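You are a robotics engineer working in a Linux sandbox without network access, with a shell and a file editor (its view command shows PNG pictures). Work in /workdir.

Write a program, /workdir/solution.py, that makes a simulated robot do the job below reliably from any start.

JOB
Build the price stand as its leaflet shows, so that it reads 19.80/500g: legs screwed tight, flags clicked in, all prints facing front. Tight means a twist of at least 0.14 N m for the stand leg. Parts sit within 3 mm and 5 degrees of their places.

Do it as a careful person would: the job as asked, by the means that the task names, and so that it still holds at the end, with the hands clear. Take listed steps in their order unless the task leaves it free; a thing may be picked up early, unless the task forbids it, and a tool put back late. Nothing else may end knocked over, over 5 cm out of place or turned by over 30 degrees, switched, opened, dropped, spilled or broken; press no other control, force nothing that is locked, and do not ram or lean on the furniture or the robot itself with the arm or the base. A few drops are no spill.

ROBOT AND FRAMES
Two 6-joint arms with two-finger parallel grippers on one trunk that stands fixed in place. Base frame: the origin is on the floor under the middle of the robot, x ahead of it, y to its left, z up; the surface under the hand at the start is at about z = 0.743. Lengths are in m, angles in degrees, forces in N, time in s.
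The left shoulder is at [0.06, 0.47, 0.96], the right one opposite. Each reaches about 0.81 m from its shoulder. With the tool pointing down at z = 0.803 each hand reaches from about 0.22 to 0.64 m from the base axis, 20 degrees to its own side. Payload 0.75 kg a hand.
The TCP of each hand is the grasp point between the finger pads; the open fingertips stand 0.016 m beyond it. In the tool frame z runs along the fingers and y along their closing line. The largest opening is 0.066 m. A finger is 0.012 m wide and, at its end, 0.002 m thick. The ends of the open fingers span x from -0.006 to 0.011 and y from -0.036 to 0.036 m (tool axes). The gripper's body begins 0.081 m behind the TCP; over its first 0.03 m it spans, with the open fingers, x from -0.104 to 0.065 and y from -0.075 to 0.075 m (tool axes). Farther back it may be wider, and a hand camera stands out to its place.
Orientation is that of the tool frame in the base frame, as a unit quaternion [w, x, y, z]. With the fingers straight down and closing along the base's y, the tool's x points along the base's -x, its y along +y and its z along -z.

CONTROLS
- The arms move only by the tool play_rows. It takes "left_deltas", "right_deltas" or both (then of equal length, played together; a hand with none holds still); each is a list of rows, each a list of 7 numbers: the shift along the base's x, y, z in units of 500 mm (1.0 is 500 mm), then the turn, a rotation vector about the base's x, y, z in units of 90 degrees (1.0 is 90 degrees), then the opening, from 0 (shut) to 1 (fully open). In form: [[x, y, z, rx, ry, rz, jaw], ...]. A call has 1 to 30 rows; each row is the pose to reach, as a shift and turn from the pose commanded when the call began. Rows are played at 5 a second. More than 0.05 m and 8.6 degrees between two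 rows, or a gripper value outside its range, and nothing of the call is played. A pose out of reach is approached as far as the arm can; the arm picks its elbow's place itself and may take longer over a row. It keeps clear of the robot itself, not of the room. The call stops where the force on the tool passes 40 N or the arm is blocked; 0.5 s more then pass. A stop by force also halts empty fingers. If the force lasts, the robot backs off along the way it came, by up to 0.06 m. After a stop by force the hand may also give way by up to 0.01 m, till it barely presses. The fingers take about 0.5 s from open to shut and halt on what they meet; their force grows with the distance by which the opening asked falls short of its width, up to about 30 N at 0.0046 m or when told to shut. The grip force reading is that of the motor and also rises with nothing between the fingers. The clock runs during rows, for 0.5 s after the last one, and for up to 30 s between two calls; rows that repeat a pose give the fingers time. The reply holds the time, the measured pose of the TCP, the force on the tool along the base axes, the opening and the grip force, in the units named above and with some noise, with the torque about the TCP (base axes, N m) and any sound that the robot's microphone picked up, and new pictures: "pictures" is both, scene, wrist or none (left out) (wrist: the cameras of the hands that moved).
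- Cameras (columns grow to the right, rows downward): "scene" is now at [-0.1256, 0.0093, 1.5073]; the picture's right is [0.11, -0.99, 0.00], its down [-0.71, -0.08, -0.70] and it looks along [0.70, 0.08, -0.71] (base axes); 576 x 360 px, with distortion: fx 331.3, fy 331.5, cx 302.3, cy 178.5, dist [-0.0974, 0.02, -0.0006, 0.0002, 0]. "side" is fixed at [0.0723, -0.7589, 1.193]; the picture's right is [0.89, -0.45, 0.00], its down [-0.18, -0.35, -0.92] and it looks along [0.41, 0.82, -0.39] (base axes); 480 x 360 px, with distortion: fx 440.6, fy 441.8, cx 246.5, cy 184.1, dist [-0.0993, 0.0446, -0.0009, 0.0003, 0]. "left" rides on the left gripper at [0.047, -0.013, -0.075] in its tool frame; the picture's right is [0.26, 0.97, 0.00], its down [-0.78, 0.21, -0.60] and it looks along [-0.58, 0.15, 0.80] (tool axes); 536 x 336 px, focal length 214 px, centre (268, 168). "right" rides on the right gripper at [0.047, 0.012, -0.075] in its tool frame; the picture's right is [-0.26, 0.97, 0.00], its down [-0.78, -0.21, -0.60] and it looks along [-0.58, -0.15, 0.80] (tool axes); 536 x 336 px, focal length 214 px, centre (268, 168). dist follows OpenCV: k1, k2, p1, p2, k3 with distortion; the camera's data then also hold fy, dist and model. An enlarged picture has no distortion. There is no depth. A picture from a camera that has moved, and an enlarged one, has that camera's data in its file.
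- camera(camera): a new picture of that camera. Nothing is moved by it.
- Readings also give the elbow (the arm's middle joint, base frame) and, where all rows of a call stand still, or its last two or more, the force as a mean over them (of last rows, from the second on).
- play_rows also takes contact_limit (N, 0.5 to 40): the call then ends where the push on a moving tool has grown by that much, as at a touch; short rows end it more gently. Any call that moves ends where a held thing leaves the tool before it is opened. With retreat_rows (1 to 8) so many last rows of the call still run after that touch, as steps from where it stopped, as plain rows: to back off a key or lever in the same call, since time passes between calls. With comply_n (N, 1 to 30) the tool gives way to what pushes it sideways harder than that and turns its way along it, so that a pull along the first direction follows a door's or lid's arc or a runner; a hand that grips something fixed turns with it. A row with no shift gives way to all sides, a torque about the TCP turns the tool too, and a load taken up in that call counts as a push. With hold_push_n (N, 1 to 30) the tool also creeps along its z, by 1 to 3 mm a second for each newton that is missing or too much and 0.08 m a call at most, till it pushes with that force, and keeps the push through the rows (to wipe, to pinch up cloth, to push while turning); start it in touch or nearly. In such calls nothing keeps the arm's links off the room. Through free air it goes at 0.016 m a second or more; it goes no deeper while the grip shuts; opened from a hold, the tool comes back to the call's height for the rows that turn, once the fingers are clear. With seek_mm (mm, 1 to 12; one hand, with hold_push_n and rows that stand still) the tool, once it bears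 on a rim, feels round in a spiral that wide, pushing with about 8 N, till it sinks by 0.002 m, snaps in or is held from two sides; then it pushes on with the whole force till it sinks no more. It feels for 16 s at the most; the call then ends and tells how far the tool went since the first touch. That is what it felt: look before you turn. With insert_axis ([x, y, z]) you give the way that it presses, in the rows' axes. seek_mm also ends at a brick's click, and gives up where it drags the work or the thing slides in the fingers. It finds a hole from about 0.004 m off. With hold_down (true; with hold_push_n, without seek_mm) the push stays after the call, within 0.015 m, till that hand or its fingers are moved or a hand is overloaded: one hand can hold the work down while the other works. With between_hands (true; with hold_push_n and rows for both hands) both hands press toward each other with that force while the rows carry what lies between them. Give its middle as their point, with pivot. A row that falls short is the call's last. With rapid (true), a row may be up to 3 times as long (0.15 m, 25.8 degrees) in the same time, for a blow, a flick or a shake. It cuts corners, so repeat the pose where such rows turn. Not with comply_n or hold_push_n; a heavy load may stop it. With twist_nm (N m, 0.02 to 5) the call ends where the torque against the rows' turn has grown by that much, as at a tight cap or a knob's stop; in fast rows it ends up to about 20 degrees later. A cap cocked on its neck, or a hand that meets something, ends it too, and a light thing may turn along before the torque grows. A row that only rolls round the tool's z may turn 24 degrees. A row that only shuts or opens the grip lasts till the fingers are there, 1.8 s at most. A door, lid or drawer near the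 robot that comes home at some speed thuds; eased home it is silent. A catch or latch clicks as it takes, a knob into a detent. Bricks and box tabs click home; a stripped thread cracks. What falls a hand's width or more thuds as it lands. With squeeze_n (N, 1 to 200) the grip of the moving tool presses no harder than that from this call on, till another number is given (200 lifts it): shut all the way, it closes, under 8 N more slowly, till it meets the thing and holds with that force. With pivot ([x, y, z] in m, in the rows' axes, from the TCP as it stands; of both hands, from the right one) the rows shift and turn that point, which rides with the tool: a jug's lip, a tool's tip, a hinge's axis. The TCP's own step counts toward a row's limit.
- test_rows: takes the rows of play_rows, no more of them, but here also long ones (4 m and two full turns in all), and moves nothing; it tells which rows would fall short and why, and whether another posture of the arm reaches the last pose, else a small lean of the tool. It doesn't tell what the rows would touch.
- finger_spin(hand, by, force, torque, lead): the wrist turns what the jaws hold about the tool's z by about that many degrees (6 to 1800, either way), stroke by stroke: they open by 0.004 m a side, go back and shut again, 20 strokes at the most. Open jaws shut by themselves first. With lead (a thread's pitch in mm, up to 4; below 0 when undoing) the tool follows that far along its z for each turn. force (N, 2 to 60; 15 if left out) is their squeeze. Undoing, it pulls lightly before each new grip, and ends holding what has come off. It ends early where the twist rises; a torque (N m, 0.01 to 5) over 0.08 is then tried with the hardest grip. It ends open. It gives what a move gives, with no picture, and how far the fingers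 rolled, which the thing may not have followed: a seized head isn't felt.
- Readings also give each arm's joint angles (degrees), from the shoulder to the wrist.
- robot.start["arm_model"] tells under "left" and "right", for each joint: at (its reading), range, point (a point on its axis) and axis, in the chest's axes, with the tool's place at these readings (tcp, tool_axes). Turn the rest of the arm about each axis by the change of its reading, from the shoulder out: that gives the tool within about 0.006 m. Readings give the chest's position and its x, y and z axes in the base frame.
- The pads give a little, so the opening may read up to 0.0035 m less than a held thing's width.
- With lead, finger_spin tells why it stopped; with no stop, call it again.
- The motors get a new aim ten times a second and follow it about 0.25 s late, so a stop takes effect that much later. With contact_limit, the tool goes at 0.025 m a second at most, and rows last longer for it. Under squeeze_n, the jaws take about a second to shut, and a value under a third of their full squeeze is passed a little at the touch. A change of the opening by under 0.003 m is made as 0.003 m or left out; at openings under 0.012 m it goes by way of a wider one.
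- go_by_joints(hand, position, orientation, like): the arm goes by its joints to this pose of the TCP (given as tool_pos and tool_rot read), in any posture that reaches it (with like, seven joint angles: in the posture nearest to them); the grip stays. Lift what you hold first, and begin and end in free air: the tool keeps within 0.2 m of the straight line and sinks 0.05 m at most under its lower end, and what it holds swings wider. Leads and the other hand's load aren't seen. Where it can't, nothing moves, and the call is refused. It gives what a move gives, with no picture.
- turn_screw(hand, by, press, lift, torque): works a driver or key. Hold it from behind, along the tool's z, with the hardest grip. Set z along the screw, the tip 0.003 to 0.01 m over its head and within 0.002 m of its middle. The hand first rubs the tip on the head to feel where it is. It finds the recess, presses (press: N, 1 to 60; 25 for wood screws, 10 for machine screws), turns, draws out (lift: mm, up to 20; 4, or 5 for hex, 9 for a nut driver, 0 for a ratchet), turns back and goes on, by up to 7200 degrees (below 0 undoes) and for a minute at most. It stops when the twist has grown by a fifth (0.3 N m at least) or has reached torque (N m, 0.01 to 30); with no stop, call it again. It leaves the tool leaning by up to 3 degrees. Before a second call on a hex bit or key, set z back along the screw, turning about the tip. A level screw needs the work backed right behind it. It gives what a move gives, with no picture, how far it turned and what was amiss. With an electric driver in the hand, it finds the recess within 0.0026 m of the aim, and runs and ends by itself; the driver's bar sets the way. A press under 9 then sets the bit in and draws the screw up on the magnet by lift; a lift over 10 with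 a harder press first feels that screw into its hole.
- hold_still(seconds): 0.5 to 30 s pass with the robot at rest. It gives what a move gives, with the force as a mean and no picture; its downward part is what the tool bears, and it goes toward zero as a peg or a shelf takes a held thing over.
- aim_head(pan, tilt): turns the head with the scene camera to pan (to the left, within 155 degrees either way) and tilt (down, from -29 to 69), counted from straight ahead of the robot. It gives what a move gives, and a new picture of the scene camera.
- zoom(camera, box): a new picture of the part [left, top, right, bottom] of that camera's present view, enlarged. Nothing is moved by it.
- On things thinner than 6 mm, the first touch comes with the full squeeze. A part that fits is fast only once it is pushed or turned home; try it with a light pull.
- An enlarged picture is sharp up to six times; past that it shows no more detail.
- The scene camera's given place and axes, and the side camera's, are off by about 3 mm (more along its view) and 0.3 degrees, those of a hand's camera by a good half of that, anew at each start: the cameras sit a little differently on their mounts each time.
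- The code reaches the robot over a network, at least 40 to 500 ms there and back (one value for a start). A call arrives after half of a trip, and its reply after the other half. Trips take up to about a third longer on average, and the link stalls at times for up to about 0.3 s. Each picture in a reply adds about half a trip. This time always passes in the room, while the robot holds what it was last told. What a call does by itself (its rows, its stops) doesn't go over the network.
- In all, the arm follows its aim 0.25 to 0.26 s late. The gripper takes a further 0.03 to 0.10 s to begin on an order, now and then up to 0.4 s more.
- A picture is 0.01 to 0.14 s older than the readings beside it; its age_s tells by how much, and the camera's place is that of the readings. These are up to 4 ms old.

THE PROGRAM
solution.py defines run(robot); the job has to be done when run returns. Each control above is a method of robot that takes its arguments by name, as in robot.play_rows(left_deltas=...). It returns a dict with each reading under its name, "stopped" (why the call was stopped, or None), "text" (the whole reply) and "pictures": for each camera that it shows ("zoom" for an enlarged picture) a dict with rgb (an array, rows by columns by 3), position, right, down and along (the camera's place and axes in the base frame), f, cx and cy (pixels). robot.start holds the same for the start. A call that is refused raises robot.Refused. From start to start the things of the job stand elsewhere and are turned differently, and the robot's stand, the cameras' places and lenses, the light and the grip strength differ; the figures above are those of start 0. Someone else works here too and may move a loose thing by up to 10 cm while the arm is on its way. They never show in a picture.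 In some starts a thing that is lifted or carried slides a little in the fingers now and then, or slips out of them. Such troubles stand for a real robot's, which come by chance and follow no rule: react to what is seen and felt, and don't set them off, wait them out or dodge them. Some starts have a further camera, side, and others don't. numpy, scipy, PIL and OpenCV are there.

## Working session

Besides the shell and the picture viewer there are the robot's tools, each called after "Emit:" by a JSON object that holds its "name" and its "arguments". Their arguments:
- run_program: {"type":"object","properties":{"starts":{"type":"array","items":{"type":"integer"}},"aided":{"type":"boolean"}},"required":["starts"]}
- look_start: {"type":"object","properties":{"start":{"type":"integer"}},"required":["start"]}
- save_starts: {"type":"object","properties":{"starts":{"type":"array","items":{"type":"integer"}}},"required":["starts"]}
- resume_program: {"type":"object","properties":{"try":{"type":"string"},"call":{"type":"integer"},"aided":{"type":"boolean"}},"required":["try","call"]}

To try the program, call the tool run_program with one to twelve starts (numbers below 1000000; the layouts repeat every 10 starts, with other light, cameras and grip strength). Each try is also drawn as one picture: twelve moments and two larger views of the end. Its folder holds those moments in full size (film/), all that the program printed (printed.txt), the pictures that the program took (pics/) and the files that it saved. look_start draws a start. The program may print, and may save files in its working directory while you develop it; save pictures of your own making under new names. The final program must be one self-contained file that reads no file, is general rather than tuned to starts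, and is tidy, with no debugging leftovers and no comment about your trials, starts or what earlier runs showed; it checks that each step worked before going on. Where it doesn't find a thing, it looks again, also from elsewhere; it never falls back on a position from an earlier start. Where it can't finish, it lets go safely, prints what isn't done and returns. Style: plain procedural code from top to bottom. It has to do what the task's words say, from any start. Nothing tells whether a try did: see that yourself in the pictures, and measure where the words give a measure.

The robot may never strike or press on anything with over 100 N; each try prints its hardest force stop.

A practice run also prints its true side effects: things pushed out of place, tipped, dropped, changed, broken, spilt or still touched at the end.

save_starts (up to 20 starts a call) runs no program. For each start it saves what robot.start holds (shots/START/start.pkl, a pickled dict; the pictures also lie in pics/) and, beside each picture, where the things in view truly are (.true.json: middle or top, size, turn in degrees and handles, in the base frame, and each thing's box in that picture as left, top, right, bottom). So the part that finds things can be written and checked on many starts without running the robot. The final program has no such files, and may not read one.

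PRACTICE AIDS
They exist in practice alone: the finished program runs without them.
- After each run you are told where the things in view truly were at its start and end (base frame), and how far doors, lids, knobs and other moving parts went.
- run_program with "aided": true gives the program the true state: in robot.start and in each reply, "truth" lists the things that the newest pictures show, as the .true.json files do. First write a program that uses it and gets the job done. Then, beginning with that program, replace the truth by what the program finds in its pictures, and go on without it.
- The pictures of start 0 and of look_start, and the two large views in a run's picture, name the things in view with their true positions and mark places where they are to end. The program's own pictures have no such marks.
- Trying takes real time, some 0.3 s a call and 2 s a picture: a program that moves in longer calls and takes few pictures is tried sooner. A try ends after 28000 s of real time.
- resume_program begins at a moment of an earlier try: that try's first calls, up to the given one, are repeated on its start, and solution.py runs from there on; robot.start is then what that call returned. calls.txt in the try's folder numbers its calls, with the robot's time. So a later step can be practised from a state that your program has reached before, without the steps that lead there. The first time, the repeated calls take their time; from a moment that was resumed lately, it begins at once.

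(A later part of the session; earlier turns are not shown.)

```bash
cd /workdir && cat src/p3.py src/p4.py
```

```text
# ---------------------------------------------------------------------------- room and reach

def gaps(middles, radii, boxes):
    """For each set of balls, its least distance from the boxes, up to 30 mm."""
    points = middles.reshape(-1, 3)
    radius = np.tile(radii, len(middles))
    low, high = (points.T - radius - 30).copy(), (points.T + radius + 30).copy()
    least = np.full(len(points), 30.0)
    outer = low.min(1), high.max(1)
    for T, half in boxes:
        centre, reach = -T[:3, 3] @ T[:3, :3], half @ np.abs(T[:3, :3])
        a, b = centre - reach, centre + reach
        if (a < outer[1]).all() and (b > outer[0]).all():
            k = np.flatnonzero((low[2] < b[2]) & (low[1] < b[1]) & (high[1] > a[1])
                               & (low[0] < b[0]) & (high[0] > a[0]))
            beyond = np.maximum(np.abs(apply(T, points[k])) - half, 0)
            least[k] = np.minimum(least[k], np.sqrt((beyond ** 2).sum(1)) - radius[k])
    return least.reshape(len(middles), -1).min(1)


BERTH = 2.0


def obstacles(without=()):
    """All that the hands keep off. Small loose parts topple easily and get a wider berth."""
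    boxes = placed_boxes(np.eye(4), SURROUNDINGS) + placed_boxes(where("base"), DECK)
    for name in (name for name in parts if name not in without):
        berth = BERTH * (is_loose(name) and name != "rail" and not state["daring"])
        boxes += placed_boxes(where(name), shape_of(name)["boxes"] + np.tile([-berth, berth], 3))
    return boxes


def part_balls(shape):
    """Balls that cover a shape, for carrying it."""
    balls = []
    for box in shape["boxes"]:
        low, high = box[::2], box[1::2]
        r = max((high - low).min() / 2, (high - low).max() / 30)
        grid = [np.linspace(a + r, b - r, int((b - a) / (1.6 * r)) + 1) if b - a > 2.1 * r
                else [(a + b) / 2] for a, b in zip(low, high)]
        balls += [(x, y, z, 1.2 * r) for x in grid[0] for y in grid[1] for z in grid[2]]
    return np.array(balls)


def tool_balls(hand, opening, load=None):
    """The balls of a hand with a margin round its body, and those of what it carries."""
    balls = hand_balls(hand, opening)
    balls[:, 3] += np.clip((-balls[:, 2] - 20) / 20, 0, 3)
    if load:
        carried = part_balls(shape_of(load))
        carried[:, :3] = apply(nodes[load]["T"], carried[:, :3])
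        balls = np.vstack([balls, carried])
    return balls


def clearance(hand, q, balls, boxes, other_arm=True):
    middles, radii = arm_balls(true_links(hand, q), balls)
    least = gaps(middles, radii, boxes)
    if other_arm:
        others, sizes = robot_balls([OTHER[hand]])
        big, near = radii > 5, sizes > 5
        near &= (np.abs(others - middles.mean((0, 1))) < np.ptp(middles, axis=(0, 1)) + 150).all(1)
        for other, size in zip(others[near], sizes[near]):
            apart = np.linalg.norm(middles[:, big] - other, axis=2) - radii[big] - size - 10
            least = np.minimum(least, apart.min(1))
    return least


def joints_at(hand, T):
    """The joint readings at which the hand truly has this pose."""
    return joints_for(hand, inv(where("base")) @ T) - joint_error(hand)


def tool_at(hand, q):
    return true_links(hand, q)[6]


def stretch(hand, a, b, balls, boxes):
    """Postures along a straight way in joint space, with their travel and clearance."""
    span = np.linalg.norm(balls[:, :2], axis=1).max()
    count = int(np.abs(b - a) @ (600, 600, 450, 220, 260, span) / 7) + 2
    q = np.linspace(a, b, count)
    tips = apply(links(hand, q)[6], [(0, 0, 30), (-100, 0, -110), (0, 70, -85), (0, -70, -85)])
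    travel = np.r_[0, np.cumsum(np.linalg.norm(np.diff(tips, axis=0), axis=2).max(1))]
    return q, travel, clearance(hand, q, balls, boxes)


def postures_near(hand, q, count, spread):
    """Random postures that hold the hand higher and nearer to its shoulder."""
    T = tool_at(hand, q)
    inward = unit((apply(where("base"), shoulder(hand)) - T[:3, 3]) * (1, 1, 0))
    shifts = rng.uniform(15, 230 / (1 + 2 * spread), (count, 1)) * (
        EZ + inward * rng.uniform(0, 1, (count, 1)) ** 2
        + rng.normal(0, 0.25 + spread, (count, 3)) * (1, 1, 0.3))
    leans = rng.normal(0, 8 * DEG * spread, (count, 3))
    postures = joints_at(hand, twist(np.c_[shifts, leans], T[:3, 3]) @ T)
    return postures[joint_room(postures) > -3 * DEG]


def route(hand, goal, balls, boxes):
    """A free way to a posture as a list of stretches, or None. Ways branch out from both ends
    till they can be joined; the room that they must keep grows with the distance from the ends."""
    def free(a, b, first, last):
        q, travel, room = stretch(hand, a, b, balls, boxes)
        need = np.minimum(first + 0.1 * travel, last + 0.1 * (travel[-1] - travel))
        return (q, room, travel[-1]) if (room >= np.minimum(need, margin)).all() else None

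    ends = np.array([arms[hand]["q"], goal])
    trees = [[dict(q=q, need=room - 1.5, ways=[], length=0)]
             for q, room in zip(ends, clearance(hand, ends, balls, boxes))]
    for count, spread, margin in ((0, 0, 14), (12, 0, 14), (40, 0, 14), (60, 1, 12), (60, 1, 9),
                                  (60, 0.5, 6)):
        for tree in trees:
            highest = sorted(tree, key=lambda node: -tool_at(hand, node["q"])[2, 3])
            stems = tree[:1] + highest[:3] * bool(spread)
            for stem in stems:
                for q in postures_near(hand, stem["q"], count // len(stems), spread):
                    way = free(stem["q"], q, stem["need"], 30)
                    if way:
                        tree.append(dict(q=q, need=stem["need"] + 0.1 * way[2],
                                         ways=stem["ways"] + [way], length=stem["length"] + way[2]))
        pairs = sorted(((a, b) for a in trees[0] for b in trees[1]),
                       key=lambda pair: pair[0]["length"] + pair[1]["length"])
        for a, b in pairs[::1 + len(pairs) // 60]:
            across = free(a["q"], b["q"], a["need"], b["need"])
            if across:
                back = [(q[::-1], room[::-1]) for q, room, _ in b["ways"][::-1]]
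                return [way[:2] for way in a["ways"] + [across]] + back
    return None


# ---------------------------------------------------------------------------- moving
# The servos are soft and have friction, so each command leads its posture by the expected
# sag and drag, and a move ends with the command where the joints do not creep.

SAG = np.array([0, -0.162, -0.15, -0.7, -0.05, -1.8]) * DEG
DRAG = np.array([0.15, 0.2, 0.25, 0.12, 0.1, 0.1]) * DEG
LOAD_DRAG = np.array([0, 0.085, 0.03, 0, 0, 0]) * DEG
STIFFNESS = np.array([43, 265, 227, 10, 37, 10.4])


def command_for(hand, q, direction=0.0, force=np.zeros(3)):
    """The commanded tool pose that holds a posture, drags it along or pushes with a force."""
    frames = links(hand, q)
    torque = weight_torques(hand, frames)
    push = joint_torques(hand, frames, [(5, frames[6][:3, 3], force @ where("base")[:3, :3])])
    drag = DRAG + LOAD_DRAG * np.abs(torque)
    return links(hand, q + SAG * torque + direction * drag + push / STIFFNESS)[6]


def stance(hand):
    """The posture that a hand was last sent to, or after a touch the one that it reads."""
    return arms[hand]["q"] if arms[hand]["aim"] is None else arms[hand]["aim"]


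def commands_along(hand, postures, force=np.zeros(3)):
    direction, commands = np.zeros(6), []
    for before, q in zip([stance(hand), *postures], postures):
        direction = np.clip(direction + (q - before) / (0.05 * DEG), -1, 1)
        commands.append(command_for(hand, q, direction, force))
    return commands


def take_command(hand):
    """Gives a hand a known command where it stands; after a stop the command is not known."""
    robot, arm = state["robot"], arms[hand]
    arm["command"] = T = command_for(hand, stance(hand))
    orientation = np.roll(Rotation.from_matrix(T[:3, :3]).as_quat(), 1)
    try:
        note(robot.go_by_joints(hand=hand, position=(T[:3, 3] / 1000).tolist(),
                                orientation=orientation.tolist(),
                                like=list(state["reply"][hand + "_joint angles"])))
    except robot.Refused:
        pass


def send(commands, **options):
    """Plays each hand's commanded poses as rows. Returns why the robot stopped, or None."""
    for hand in commands:
        if arms[hand]["command"] is None:
            take_command(hand)
    hands, queue = list(commands), list(np.stack(list(commands.values()), 1))
    while queue:
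        rows, first = [], np.array([arms[hand]["command"] for hand in hands])
        last = first
        while queue and len(rows) < 30 and angle(inv(first) @ last).max() < 150 * DEG:
            d = np.array([between(A, B, A[:3, 3]) for A, B in zip(last, queue[0])])
            part = (np.linalg.norm(d.reshape(-1, 2, 3), axis=2) / (48, 8.3 * DEG)).max()
            last = queue.pop(0) if part <= 1 else twist(d / np.ceil(part), last[:, :3, 3]) @ last
            rows.append([np.r_[between(A, B, A[:3, 3]) / np.repeat([500, 90 * DEG], 3),
                               arms[hand]["jaw"] / FULL_OPENING].tolist()
                         for hand, A, B in zip(hands, first, last)])
        deltas = {hand + "_deltas": list(own) for hand, own in zip(hands, zip(*rows))}
        reply = note(state["robot"].play_rows(**deltas, pictures="none", **options))
        for hand, T in zip(hands, last):
            arms[hand]["command"] = T
        if reply["stopped"] or "out of reach" in reply["text"]:
            for hand in HANDS:
                arms[hand].update(command=None, aim=None)
            state["knocks"] += "force on the tool" in reply["text"] or "blocked" in reply["text"]
            return reply["stopped"] or "out of reach"
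    return None


def follow(hand, postures, free=True):
    """Goes through postures, one a row, and comes to rest. Free means that nothing is touched."""
    commands = commands_along(hand, postures)
    stopped = send({hand: commands + commands[-1:] * 3 + [command_for(hand, postures[-1])]})
    arms[hand]["aim"] = postures[-1] if free and not stopped else None
    return not stopped


def travel(hand, T):
    """Moves a hand to a pose by a free way, slowly where room is scarce."""
    arm, goal = arms[hand], joints_at(hand, T)
    if joint_room(goal) < -3 * DEG:
        return False
    balls = tool_balls(hand, arm["opening"] if arm["held"] else arm["jaw"], arm["held"])
    boxes = obstacles([arm["held"]])
    ways = route(hand, goal, balls, boxes)
    if ways is None and clearance(hand, arm["q"][None], balls, boxes)[0] < 2:
        slide(hand, up(LIFT) @ where(hand))
        ways = route(hand, goal, balls, boxes)
    if ways is None:
        return False
    postures = []
    for q, room in ways:
        T = links(hand, q)[6]
        shift = np.linalg.norm(np.diff(T[:, :3, 3], axis=0), axis=1)
        pace = np.clip(room[1:] * 1.5 - 3, 8, 42)
        rows = np.r_[0, np.cumsum(np.maximum(shift / pace, angle(inv(T[:-1]) @ T[1:]) / (7 * DEG)))]
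        part = np.interp(np.linspace(0, rows[-1], int(rows[-1]) + 2)[1:], rows, np.linspace(0, 1, len(q)))
        postures += list(q[0] + part[:, None] * (q[-1] - q[0]))
    arm["trim"] = np.zeros(6)
    return follow(hand, np.array(postures))


def trimmed(hand, T):
    """The postures to send a hand to, so that it truly comes to these poses."""
    return joints_at(hand, twist(arms[hand]["trim"], T[..., :3, 3]) @ T)


def slide(hand, T, pace=6.0, free=True, hop=0.0):
    """Moves a hand straight to a pose, allowing for how far it has fallen short of late.
    With a hop it rises on the way, so that it arrives from above."""
    arm, here, start = arms[hand], where(hand), tool_at(hand, stance(hand))
    if arm["aim"] is not None:
        miss = np.clip(between(here, start, here[:3, 3]), -6 * LOOSE, 6 * LOOSE)
        arm["trim"] = 0.4 * arm["trim"] + 0.6 * miss
    d = between(start, twist(arm["trim"], T[:3, 3]) @ T, start[:3, 3])
    length = max(np.linalg.norm(d[:3]), np.linalg.norm(d[3:]) / (0.8 * DEG)) + 4 * hop
    share = np.linspace(0, 1, int(length / pace) + 2)[1:]
    way = up(hop * np.sin(np.pi * share)) @ twist(np.outer(share, d), start[:3, 3]) @ start
    postures = joints_at(hand, way)
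    return joint_room(postures).min() > -5 * DEG and follow(hand, postures, free)


def miss_of(hand, T):
    return np.linalg.norm(where(hand)[:3, 3] - T[:3, 3])


def set_jaw(hand, opening):
    arms[hand]["jaw"] = float(np.clip(opening, 0, FULL_OPENING))
    send({hand: [command_for(hand, stance(hand))] * 3})


def park(hand):
    """Takes a hand to its own side, out of the other's way and of the head's view."""
    spot = where("base") @ pose((270, 430 * SIDE[hand], 1090)) @ turn(EY, 180 * DEG)
    return miss_of(hand, spot) < 20 or travel(hand, spot)


def make_room(hand):
    if not arms[OTHER[hand]]["held"]:
        park(OTHER[hand])


# ---------------------------------------------------------------------------- choosing grasps

LIFT, BACK_OFF, FINGER_GAP, HELD_LEEWAY = 35.0, 45.0, 4.5, 2.5
SKEWS = {"leg": (), "rail": (10, 18), "card": (3, 5, 7, 10)}
EASY_SKEW = {"rail": 10, "card": 4}
HOLDER_DEPTH = {"card": 17.0, "star": PIN_LENGTH, "round": PIN_LENGTH}


def grasp_table(kind):
    """All grasps of a kind of part, as tool poses in its frame with their width and cost."""
    if kind.startswith("tile"):
        width = float(kind[4:])
        grips = [(EX, 10, (0, 0, 18), 2, 0), (EX, 10, (0, 0, 0), 4, 2),
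                 (EY, width, (0, 0, 17), 3, 0.3), (EY, width, (0, 0, 17), 0, 0.8),
                 (EY, width, (0, 0, 0), 3, 0.6), (EY, width, (0, 0, 0), 0, 1.1),
                 (EY, width, (0, 0, -17), 3, 3), (EY, width, (0, 0, -17), 0, 3.5),
                 (EZ, 56, (0, 0, 0), 3, 1.5), (EZ, 56, (0, 0, 0), 0, 2)]
    elif kind == "leg":
        grips = [(EY, 18, (0, 0, 35), 5, 0)]
    elif kind == "rail":
        grips = [(EX, 38, (0, y, 24), 3, abs(y) / 6) for y in (0, -15, 15, -30, 30)]
    elif kind == "card":
        spots = [(0, 111)] + [(s * y, z) for s in (-1, 1)
                              for y, z in ((25, 111), (50, 111), (80, 111), (80, 80))]
        grips = [(EX, 5, (0, y, z), 2, abs(y) / 30) for y, z in spots]
    else:
        grips = [(EX, 5, (0, 0, 118), 5, 0), (EY, 14, (0, 0, 30), 3, 6)]
    poses, widths, costs = [], [], []
    for axis, width, point, depth, cost in grips:
        for z in rot(np.outer(np.arange(0, 360, 10) * DEG, axis)) @ np.roll(axis, 1):
            for y in (axis, -axis):
                R = np.c_[np.cross(y, z), y, z]
                poses.append(pose(point + depth * z - R @ FINGERTIP, R))
                widths.append(width)
                costs.append(cost)
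    poses = np.array(poses)
    own = placed_boxes(np.eye(4), SHAPES[kind]["boxes"])
    keep = gaps(apply(poses, PALM_BALLS[:, :3]), PALM_BALLS[:, 3], own) > 4
    return dict(kind=kind, T=poses[keep], width=np.array(widths)[keep], cost=np.array(costs)[keep],
                leeway=np.zeros(keep.sum()))


GRASPS = {kind: grasp_table(kind) for kind in SHAPES if kind not in ("board", "foot")}


def alike(kind, T):
    """The poses that make no difference to a part's job: a leg may be turned about its axis."""
    if kind != "leg":
        return T[None]
    level = np.arctan2(-T[2, 0], T[2, 1]) + np.pi / 2 if abs(T[2, 2]) < 0.7 else 0
    return T @ turn(EZ, level + np.arange(0, 360, 15 if abs(T[2, 2]) > 0.7 else 180) * DEG)


def stance_costs(hand, T, widths, leeway, boxes):
    """What it costs to come to these tool poses open and to rise from them; inf if it cannot.
    The leeway, in mm and degrees, is how far a pose may eat into the margins."""
    cost, leeway = np.full(len(T), np.inf), np.maximum(leeway, 1.2 * state["daring"])
    k = np.flatnonzero(T[:, 2, 2] < 0.2 + DEG * leeway)
    if len(k) == 0:
        return cost
    q = joints_at(hand, np.stack([T[k], T[k] @ up(-BACK_OFF / 3), T[k] @ up(-BACK_OFF),
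                                  up(LIFT) @ T[k]]))
    room = joint_room(q).min(0)
    fine = (room > -DEG * leeway[k]) & (np.nan_to_num(np.ptp(q, axis=0).max(1), nan=9) < 40 * DEG)
    k, q, room = k[fine], q[:, fine], room[fine]
    for width in np.unique(widths[k]):
        balls = tool_balls(hand, min(width + 2 * FINGER_GAP, FULL_OPENING))
        i = np.flatnonzero(widths[k] == width)
        gap = np.full(len(i), 30.0)
        for stage in q:
            if len(i):
                gap = np.minimum(gap, clearance(hand, stage[i], balls, boxes, False))
                fine = gap > 0.3 - leeway[k[i]]
                i, gap = i[fine], gap[fine]
        tilt = np.arccos(np.clip(-T[k[i], 2, 2], -1, 1))
        cost[k[i]] = (3 * np.maximum(1 - gap / 7, 0) ** 2 + (tilt / (70 * DEG)) ** 2
                      + 1.5 * np.maximum(1 - room[i] / (20 * DEG), 0) ** 2)
    return cost


def grasp_costs(table, T, boxes, wanted=None, skews=()):
    """Cost and tool pose of each hand's grasps of a part at pose T. A skewed grasp meets the
    part at an angle, and the part swings square as it is lifted."""
    kind, skews = table["kind"], np.r_[0, skews, np.negative(skews)]
    strain = (skews / EASY_SKEW.get(kind, 7)) ** 2
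    leans = twist(np.outer(skews * DEG, np.r_[0, 0, 0, EX]), FINGERTIP - 4 * EZ)
    cost = np.full((2, len(table["T"])), np.inf)
    tools, squares = np.zeros((2,) + cost.shape + (4, 4))
    for h, hand in enumerate(HANDS):
        k = np.arange(cost.shape[1]) if wanted is None else np.flatnonzero(wanted[h])
        if len(k):
            square = alike(kind, T)[None] @ table["T"][k, None]
            options = (square[:, :, None] @ leans).reshape(len(k), -1, 4, 4)
            widths, leeway = (np.repeat(table[key][k], options.shape[1]) for key in ("width", "leeway"))
            costs = stance_costs(hand, options.reshape(-1, 4, 4), widths, leeway, boxes)
            costs = (costs.reshape(len(k), -1, len(skews)) + strain).reshape(len(k), -1)
            best, each = costs.argmin(1), np.arange(len(k))
            cost[h, k] = costs[each, best] + table["cost"][k] / 2
            tools[h, k], squares[h, k] = options[each, best], square[each, best // len(skews)]
    return cost, tools, squares


def resting_poses(kind):
    """The ways a part can be set down on the origin."""
    if kind.startswith("tile"):
        ways = [(up(28), 30), (up(5) @ turn(EY, 90 * DEG), 45), (up(5) @ turn(EY, -90 * DEG), 45)]
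    elif kind == "leg":
        ways = [(np.eye(4), 360), (pose((-30, 0, 13.9)) @ turn(EY, 96.6 * DEG), 45)]
    elif kind == "rail":
        ways = [(np.eye(4), 15)]
    else:
        ways = []
    return [turn(EZ, a * DEG) @ T for T, step in ways for a in range(0, 360, step)]


def set_down_places(name, boxes):
    """Poses in a holder or on the free part of the board, where a part can wait."""
    kind = parts[name]["kind"]
    if kind in HOLDER_DEPTH:
        others = solids(["board", name])
        return [T for parent, T in seats(kind) if parent == "board" and (
            T[0, 0] > 0.99 or kind != "card") and overlap(kind, T, others) < 0]
    raised = [(T, half) for T, half in boxes if inv(T)[2, 3] + half @ np.abs(T[:3, 2]) > 1]
    grid = np.array([(x, y, 6.0) for x in range(-135, 121, 15) for y in range(-170, 171, 10)])
    free = np.minimum(gaps(grid[:, None], np.array([25.0]), raised) + 25, 48)
    spots, (count, spacing) = [], (200, 14) if kind == "rail" else (12, 65)
    for k in np.argsort(-free + 0.03 * grid[:, 0]):
        if free[k] > 24 and all(np.linalg.norm(grid[k] - spot) > spacing for spot in spots):
            spots.append(grid[k])
    poses = np.array([pose(spot * (1, 1, 0)) @ T for spot in spots[:count] for T in resting_poses(kind)])
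    if len(poses) == 0:
        return []
    balls = part_balls(SHAPES[kind])
    middles = apply(poses, balls[:, :3])
    return list(poses[(gaps(middles, balls[:, 3], raised) > 6)
                      & (middles[:, :, 0].min(1) > -153)])


def first_grasps(name, boxes):
    """The grasps that a part can be taken by now, or the one that it is held by."""
    table = GRASPS[parts[name]["kind"]]
    if held(name):
        hand, grip = parent_of(name), inv(nodes[name]["T"])
        table = dict(table, T=np.vstack([[grip], table["T"]]), cost=np.r_[3, table["cost"]],
                     width=np.r_[parts[name]["width"], table["width"]],
                     leeway=np.r_[HELD_LEEWAY, table["leeway"]])
        costs = np.full((2, len(table["T"])), np.inf)
        costs[HANDS.index(hand), 0] = 0
        return table, costs, *np.tile(where(hand), (2,) + costs.shape + (1, 1))
    free = np.outer([not arms[hand]["held"] for hand in HANDS], np.ones(len(table["T"])))
    sunk = overlap(table["kind"], where(name), solids([name])) > 4
    skews = SKEWS.get(table["kind"], (3, 6) if sunk else (5, 10))
    return table, *grasp_costs(table, where(name), boxes, free, skews)


def plan(name, goal, without=(), keep_free=None):
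    """The first step of the cheapest way to bring a part to its goal, with at most three
    set-downs; None if there is no way. With boxes to keep free, the step is a set-down."""
    boxes = obstacles([name, *without])
    table, taking, tools, squares = first_grasps(name, boxes)
    for hand, tool in parts[name]["failed grasps"]:
        h = HANDS.index(hand)
        taking[h] += 4 * (angle(inv(tool) @ tools[h]) < 25 * DEG) * (not held(name))
    if not np.isfinite(taking.min()):
        return None

    def penalty(T):
        return 6 * sum(np.abs(apply(T, EX * 20) - apply(old, EX * 20)).max() < 12
                       for old in parts[name]["failed places"]) * held(name)

    boxes += keep_free or []
    giving = 2 * grasp_costs(table, goal, boxes)[0]
    total = taking + giving + (np.inf if keep_free else penalty(goal))
    target = [goal] * taking.size
    if total.min() > 9 + 6 * held(name):
        places = set_down_places(name, boxes)
        wanted = np.isfinite(taking) | np.isfinite(giving)
        costs = [grasp_costs(table, T, boxes, wanted)[0] for T in places]
        onward = np.array([5 + (cost + giving).min() for cost in costs])
        if places and min(total.min(), (np.min(costs + taking, (1, 2)) + onward).min()) > 20:
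            costs = [grasp_costs(table, T, boxes)[0] for T in places]
            for _ in range(2):
                via = np.min(costs + onward[:, None, None], 0)
                onward = np.minimum(onward, 5 + np.min(costs + via, (1, 2)))
        for T, cost, rest in zip(places, costs, onward):
            own = taking + cost + penalty(T) + (min(rest, 40) if keep_free or held(name) else rest)
            target = [T if better else old for better, old in zip((own < total).ravel(), target)]
            total = np.minimum(own, total)
    if not np.isfinite(total.min()):
        return None
    h, k = np.unravel_index(total.argmin(), total.shape)
    return dict(hand=HANDS[h], tool=tools[h, k], square=squares[h, k], width=table["width"][k],
                cost=total.min(), target=target[total.argmin()], final=target[total.argmin()] is goal)
```

```bash
cd /workdir && sed -n 1292,1331p runs/026_start138/log.txt | grep -v "^   part [tlf]" | cut -c1-200; for s in 130 131 133 134 135; do echo == $s; grep -A4 "PROGRESS round" runs/026_start$s/log.txt | grep -E "star|round|card"; grep -E "push|snap|lean" runs/026_start$s/log.txt | cut -c1-150; done
```

```text
PROGRESS round True 1693.8
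   part card rail [11.6 -0.4 19.7 -0.   0.   0. ]  
   part star rail [ -0.9 135.6  37.5   1.9  -4.5   1.3]  
   part round rail [   0.2 -136.2   36.1    0.2    0.2    1.1]  
   part rail foot [ 0.2 -0.3 62.   0.  -0.4 -0. ]  
CHECKPOINT round 1001
# 1001 t=1694 click_flags
## 1001 t=1694 grip star {hand=left tool=[-35.5 129.9 227.9 125.4 125.8   7.4] width=5}
  move 1002 right 14 miss [ 0.1 -0.6  1.4] open 13.7  trim [0. 0. 0.] 
  move 1003 left 14 miss [-1.3 -0.4  0.3] open 13.7  trim [0. 0. 0.] 
  look 1005 scene board 0.95 rail 0.60 foot 1.00 card 0.85 leg_0 0.95 tile30_0 0.90 tile30_1 0.99 tile30_3 0.91 tile30_4 0.91 tile30_5 0.86 tile30_6 0.95 tile30_7 0.88 tile16 0.90 *star 0.84
  look 1006 left board 0.98 rail 0.93 foot 0.97 card 1.00 tile30_0 0.86 tile30_6 0.98 *star 0.45
   TEXT 1007 heard: snap
  move 1007 left 6 miss [4.  3.8 8.6] open 14.1  trim [ 0.4  0.3 -0.2] 
  look 1008 scene board 0.93 rail 0.77 foot 1.00 card 0.49 leg_0 0.95 tile30_0 0.91 tile30_1 0.99 tile30_3 0.72 tile30_4 0.71 tile30_5 0.19 tile30_6 0.96 tile30_7 0.51 tile16 0.31 *star 0.79
  look 1009 left board 0.93 rail 0.67 foot 0.70 card 0.53 tile30_0 0.94 tile30_6 0.68 *star 0.57
  move 1010 left 4 miss [10.3 12.1 26.4] open 14.1  trim [-1.7 -2.  -3.7] 
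  look 1011 scene board 0.93 rail 0.71 foot 0.81 card 0.34 leg_0 0.88 tile30_0 0.91 tile30_1 0.98 tile30_3 0.54 tile30_4 0.41 tile30_5 0.39 tile30_6 0.82 tile30_7 0.31 tile16 0.47 *star 0.77
  look 1012 left board 0.96 rail 0.51 foot 0.85 card 0.50 tile30_6 0.72 *star 0.34
  move 1013 left 2 miss [10.  12.2 26.6] open 13.7  trim [-4.3 -4.4 -5.1] 
  look 1014 scene board 0.91 rail 0.37 card 0.35 leg_0 0.96 tile30_0 0.87 tile30_1 1.00 tile30_3 0.46 tile30_4 0.40 tile30_5 0.29 tile30_6 0.43 tile30_7 0.22 tile16 0.34 *star 0.71
  look 1015 left board 0.99 rail 0.46 foot 0.73 card 0.37 tile30_6 0.33 *star 0.40
### 1017 t=1720 lose star
  move 1018 left 8 miss [-0.1  0.1  0.2] open 17.9  trim [-1.8 -0.9 -5.6] 
## 1018 grip -> False cpu 3
# 1018 click_flags -> False cpu 3
PROGRESS click False 1723.2
== 130
PROGRESS round True 1421.7
   part card rail [12.1 -0.  19.7 -0.1 -0.6 -0. ]  
   part star rail [ -0.9 136.2  36.3   0.9  -4.7   7.2]  
   part round rail [   0.1 -136.1   35.6    0.1    0.8    0.2]  
# 797 t=1294 card_lean
# 798 card_lean -> 3.39 cpu 0
## 808 t=1311 card_lean
## 809 card_lean -> 0.76 cpu 0
>> 809 lean in the fingers 0.76
## 810 t=1313 card_lean
## 811 card_lean -> 0.57 cpu 0
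>> 811 lean in the fingers 0.57
## 812 t=1316 card_lean
## 813 card_lean -> -0.26 cpu 0
>> 813 lean in the fingers -0.26
# 817 t=1323 card_lean
# 818 card_lean -> -0.20 cpu 0
   TEXT 906 heard: snap
# 907 t=1451 card_lean
# 908 card_lean -> 0.00 cpu 1
== 131
PROGRESS round True 1612.9
   part card rail [11.7 -0.2 19.7  0.  -0.3 -0. ]  
   part star rail [ -0.7 135.8  36.9   1.2  -4.1   2.4]  
   part round rail [   0.3 -136.    35.5    0.1    0.6   -0.1]  
# 854 t=1470 card_lean
# 855 card_lean -> -3.64 cpu 0
## 866 t=1495 card_lean
## 867 card_lean -> -0.00 cpu 0
>> 867 lean in the fingers -0.00
# 871 t=1504 card_lean
# 872 card_lean -> -0.08 cpu 0
>> 969 push 6 0 [36.49 34.87]
>> 970 push 10 0 [36.37 34.83]
>> 971 push 14 0 [36.37 34.68]
>> 972 push 18 0 [36.19 34.60]
   TEXT 973 heard: snap
>> 973 push 22 1 [35.18 34.92]
>> 974 push 26 1 [35.02 34.73]
   TEXT 975 heard: snap
>> 975 push 30 2 [34.88 33.72]
# 988 t=1680 card_lean
# 989 card_lean -> 0.13 cpu 0
# 1002 t=1690 card_lean
# 1003 card_lean -> 0.11 cpu 0
== 133
PROGRESS round True 1394.9
   part card rail [12.1  0.4 21.7 -0.2 -1.8 -0.1]  
   part star rail [ -0.8 136.2  37.1   0.8  -4.5  13.2]  
   part round rail [   0.2 -136.    35.9    0.     0.4    0. ]  
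## 31 t=12 adopt {kind=tile30 rest=leaning mark=1.71}
# 942 t=1314 card_lean
# 943 card_lean -> -0.15 cpu 0
   TEXT 1020 heard: snap
# 1026 t=1417 card_lean
# 1027 card_lean -> 3.46 cpu 0
## 1038 t=1435 card_lean
## 1039 card_lean -> 0.13 cpu 0
>> 1039 lean in the fingers 0.13
# 1043 t=1442 card_lean
# 1044 card_lean -> 3.48 cpu 0
## 1054 t=1454 card_lean
## 1055 card_lean -> -0.35 cpu 0
>> 1055 lean in the fingers -0.35
# 1059 t=1462 card_lean
# 1060 card_lean -> -0.15 cpu 0
# 1072 t=1466 card_lean
# 1073 card_lean -> -0.11 cpu 0
>> 1108 push 6 1 [34.31 35.68]
>> 1109 push 10 1 [34.25 35.48]
>> 1110 push 14 1 [34.19 35.15]
>> 1111 push 18 1 [34.13 35.02]
   TEXT 1112 heard: snap
>> 1112 push 22 2 [34.15 34.18]
# 1125 t=1521 card_lean
# 1126 card_lean -> -0.14 cpu 0
# 1139 t=1530 card_lean
# 1140 card_lean -> -0.09 cpu 0
== 134
PROGRESS round True 1546.4
   part card rail [11.   0.3 19.6 -0.   0.1 -0. ]  
   part star rail [ -0.6 135.9  36.    1.2  -3.5   7.1]  
   part round rail [  -0.  -136.    36.4   -0.2    0.3    0.2]  
## 32 t=14 adopt {kind=tile30 rest=leaning mark=1.75}
# 860 t=1451 card_lean
# 861 card_lean -> -0.03 cpu 0
>> 952 push 6 0 [36.04 36.17]
>> 953 push 10 0 [35.59 36.13]
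>> 954 push 14 0 [35.59 35.99]
   TEXT 955 heard: snap
>> 955 push 18 1 [35.52 35.01]
>> 956 push 22 1 [35.37 34.90]
>> 957 push 26 1 [35.32 34.83]
   TEXT 958 heard: snap
>> 958 push 30 2 [34.32 34.76]
# 971 t=1615 card_lean
# 972 card_lean -> 3.80 cpu 0
## 983 t=1637 card_lean
## 984 card_lean -> 0.58 cpu 0
>> 984 lean in the fingers 0.58
## 985 t=1640 card_lean
## 986 card_lean -> 0.27 cpu 0
>> 986 lean in the fingers 0.27
# 990 t=1648 card_lean
# 991 card_lean -> 0.45 cpu 0
# 1003 t=1653 card_lean
# 1004 card_lean -> 0.59 cpu 0
== 135
PROGRESS round True 1296.7
   part card rail [12.1  0.1 19.6  0.  -0.5  0.1]  
   part star rail [ -1.2 135.9  37.9   0.5  -5.4  -0.5]  
   part round rail [   0.3 -136.    36.     0.2    0.4   -0.5]  
## 30 t=12 adopt {kind=tile30 rest=leaning mark=1.63}
## 31 t=12 adopt {kind=tile30 rest=leaning mark=1.74}
# 801 t=1205 card_lean
# 802 card_lean -> -0.13 cpu 0
# 889 t=1317 card_lean
# 890 card_lean -> -3.57 cpu 0
## 901 t=1337 card_lean
## 902 card_lean -> -0.09 cpu 0
>> 902 lean in the fingers -0.09
# 906 t=1344 card_lean
# 907 card_lean -> 0.07 cpu 0
# 919 t=1348 card_lean
# 920 card_lean -> 0.04 cpu 0
>> 948 push 6 0 [38.04 35.62]
>> 949 push 10 0 [36.84 35.54]
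>> 950 push 14 0 [36.37 35.47]
   TEXT 951 heard: snap, snap
>> 951 push 18 2 [35.33 34.18]
# 964 t=1402 card_lean
# 965 card_lean -> 0.11 cpu 0
# 978 t=1411 card_lean
# 979 card_lean -> 0.16 cpu 0
```

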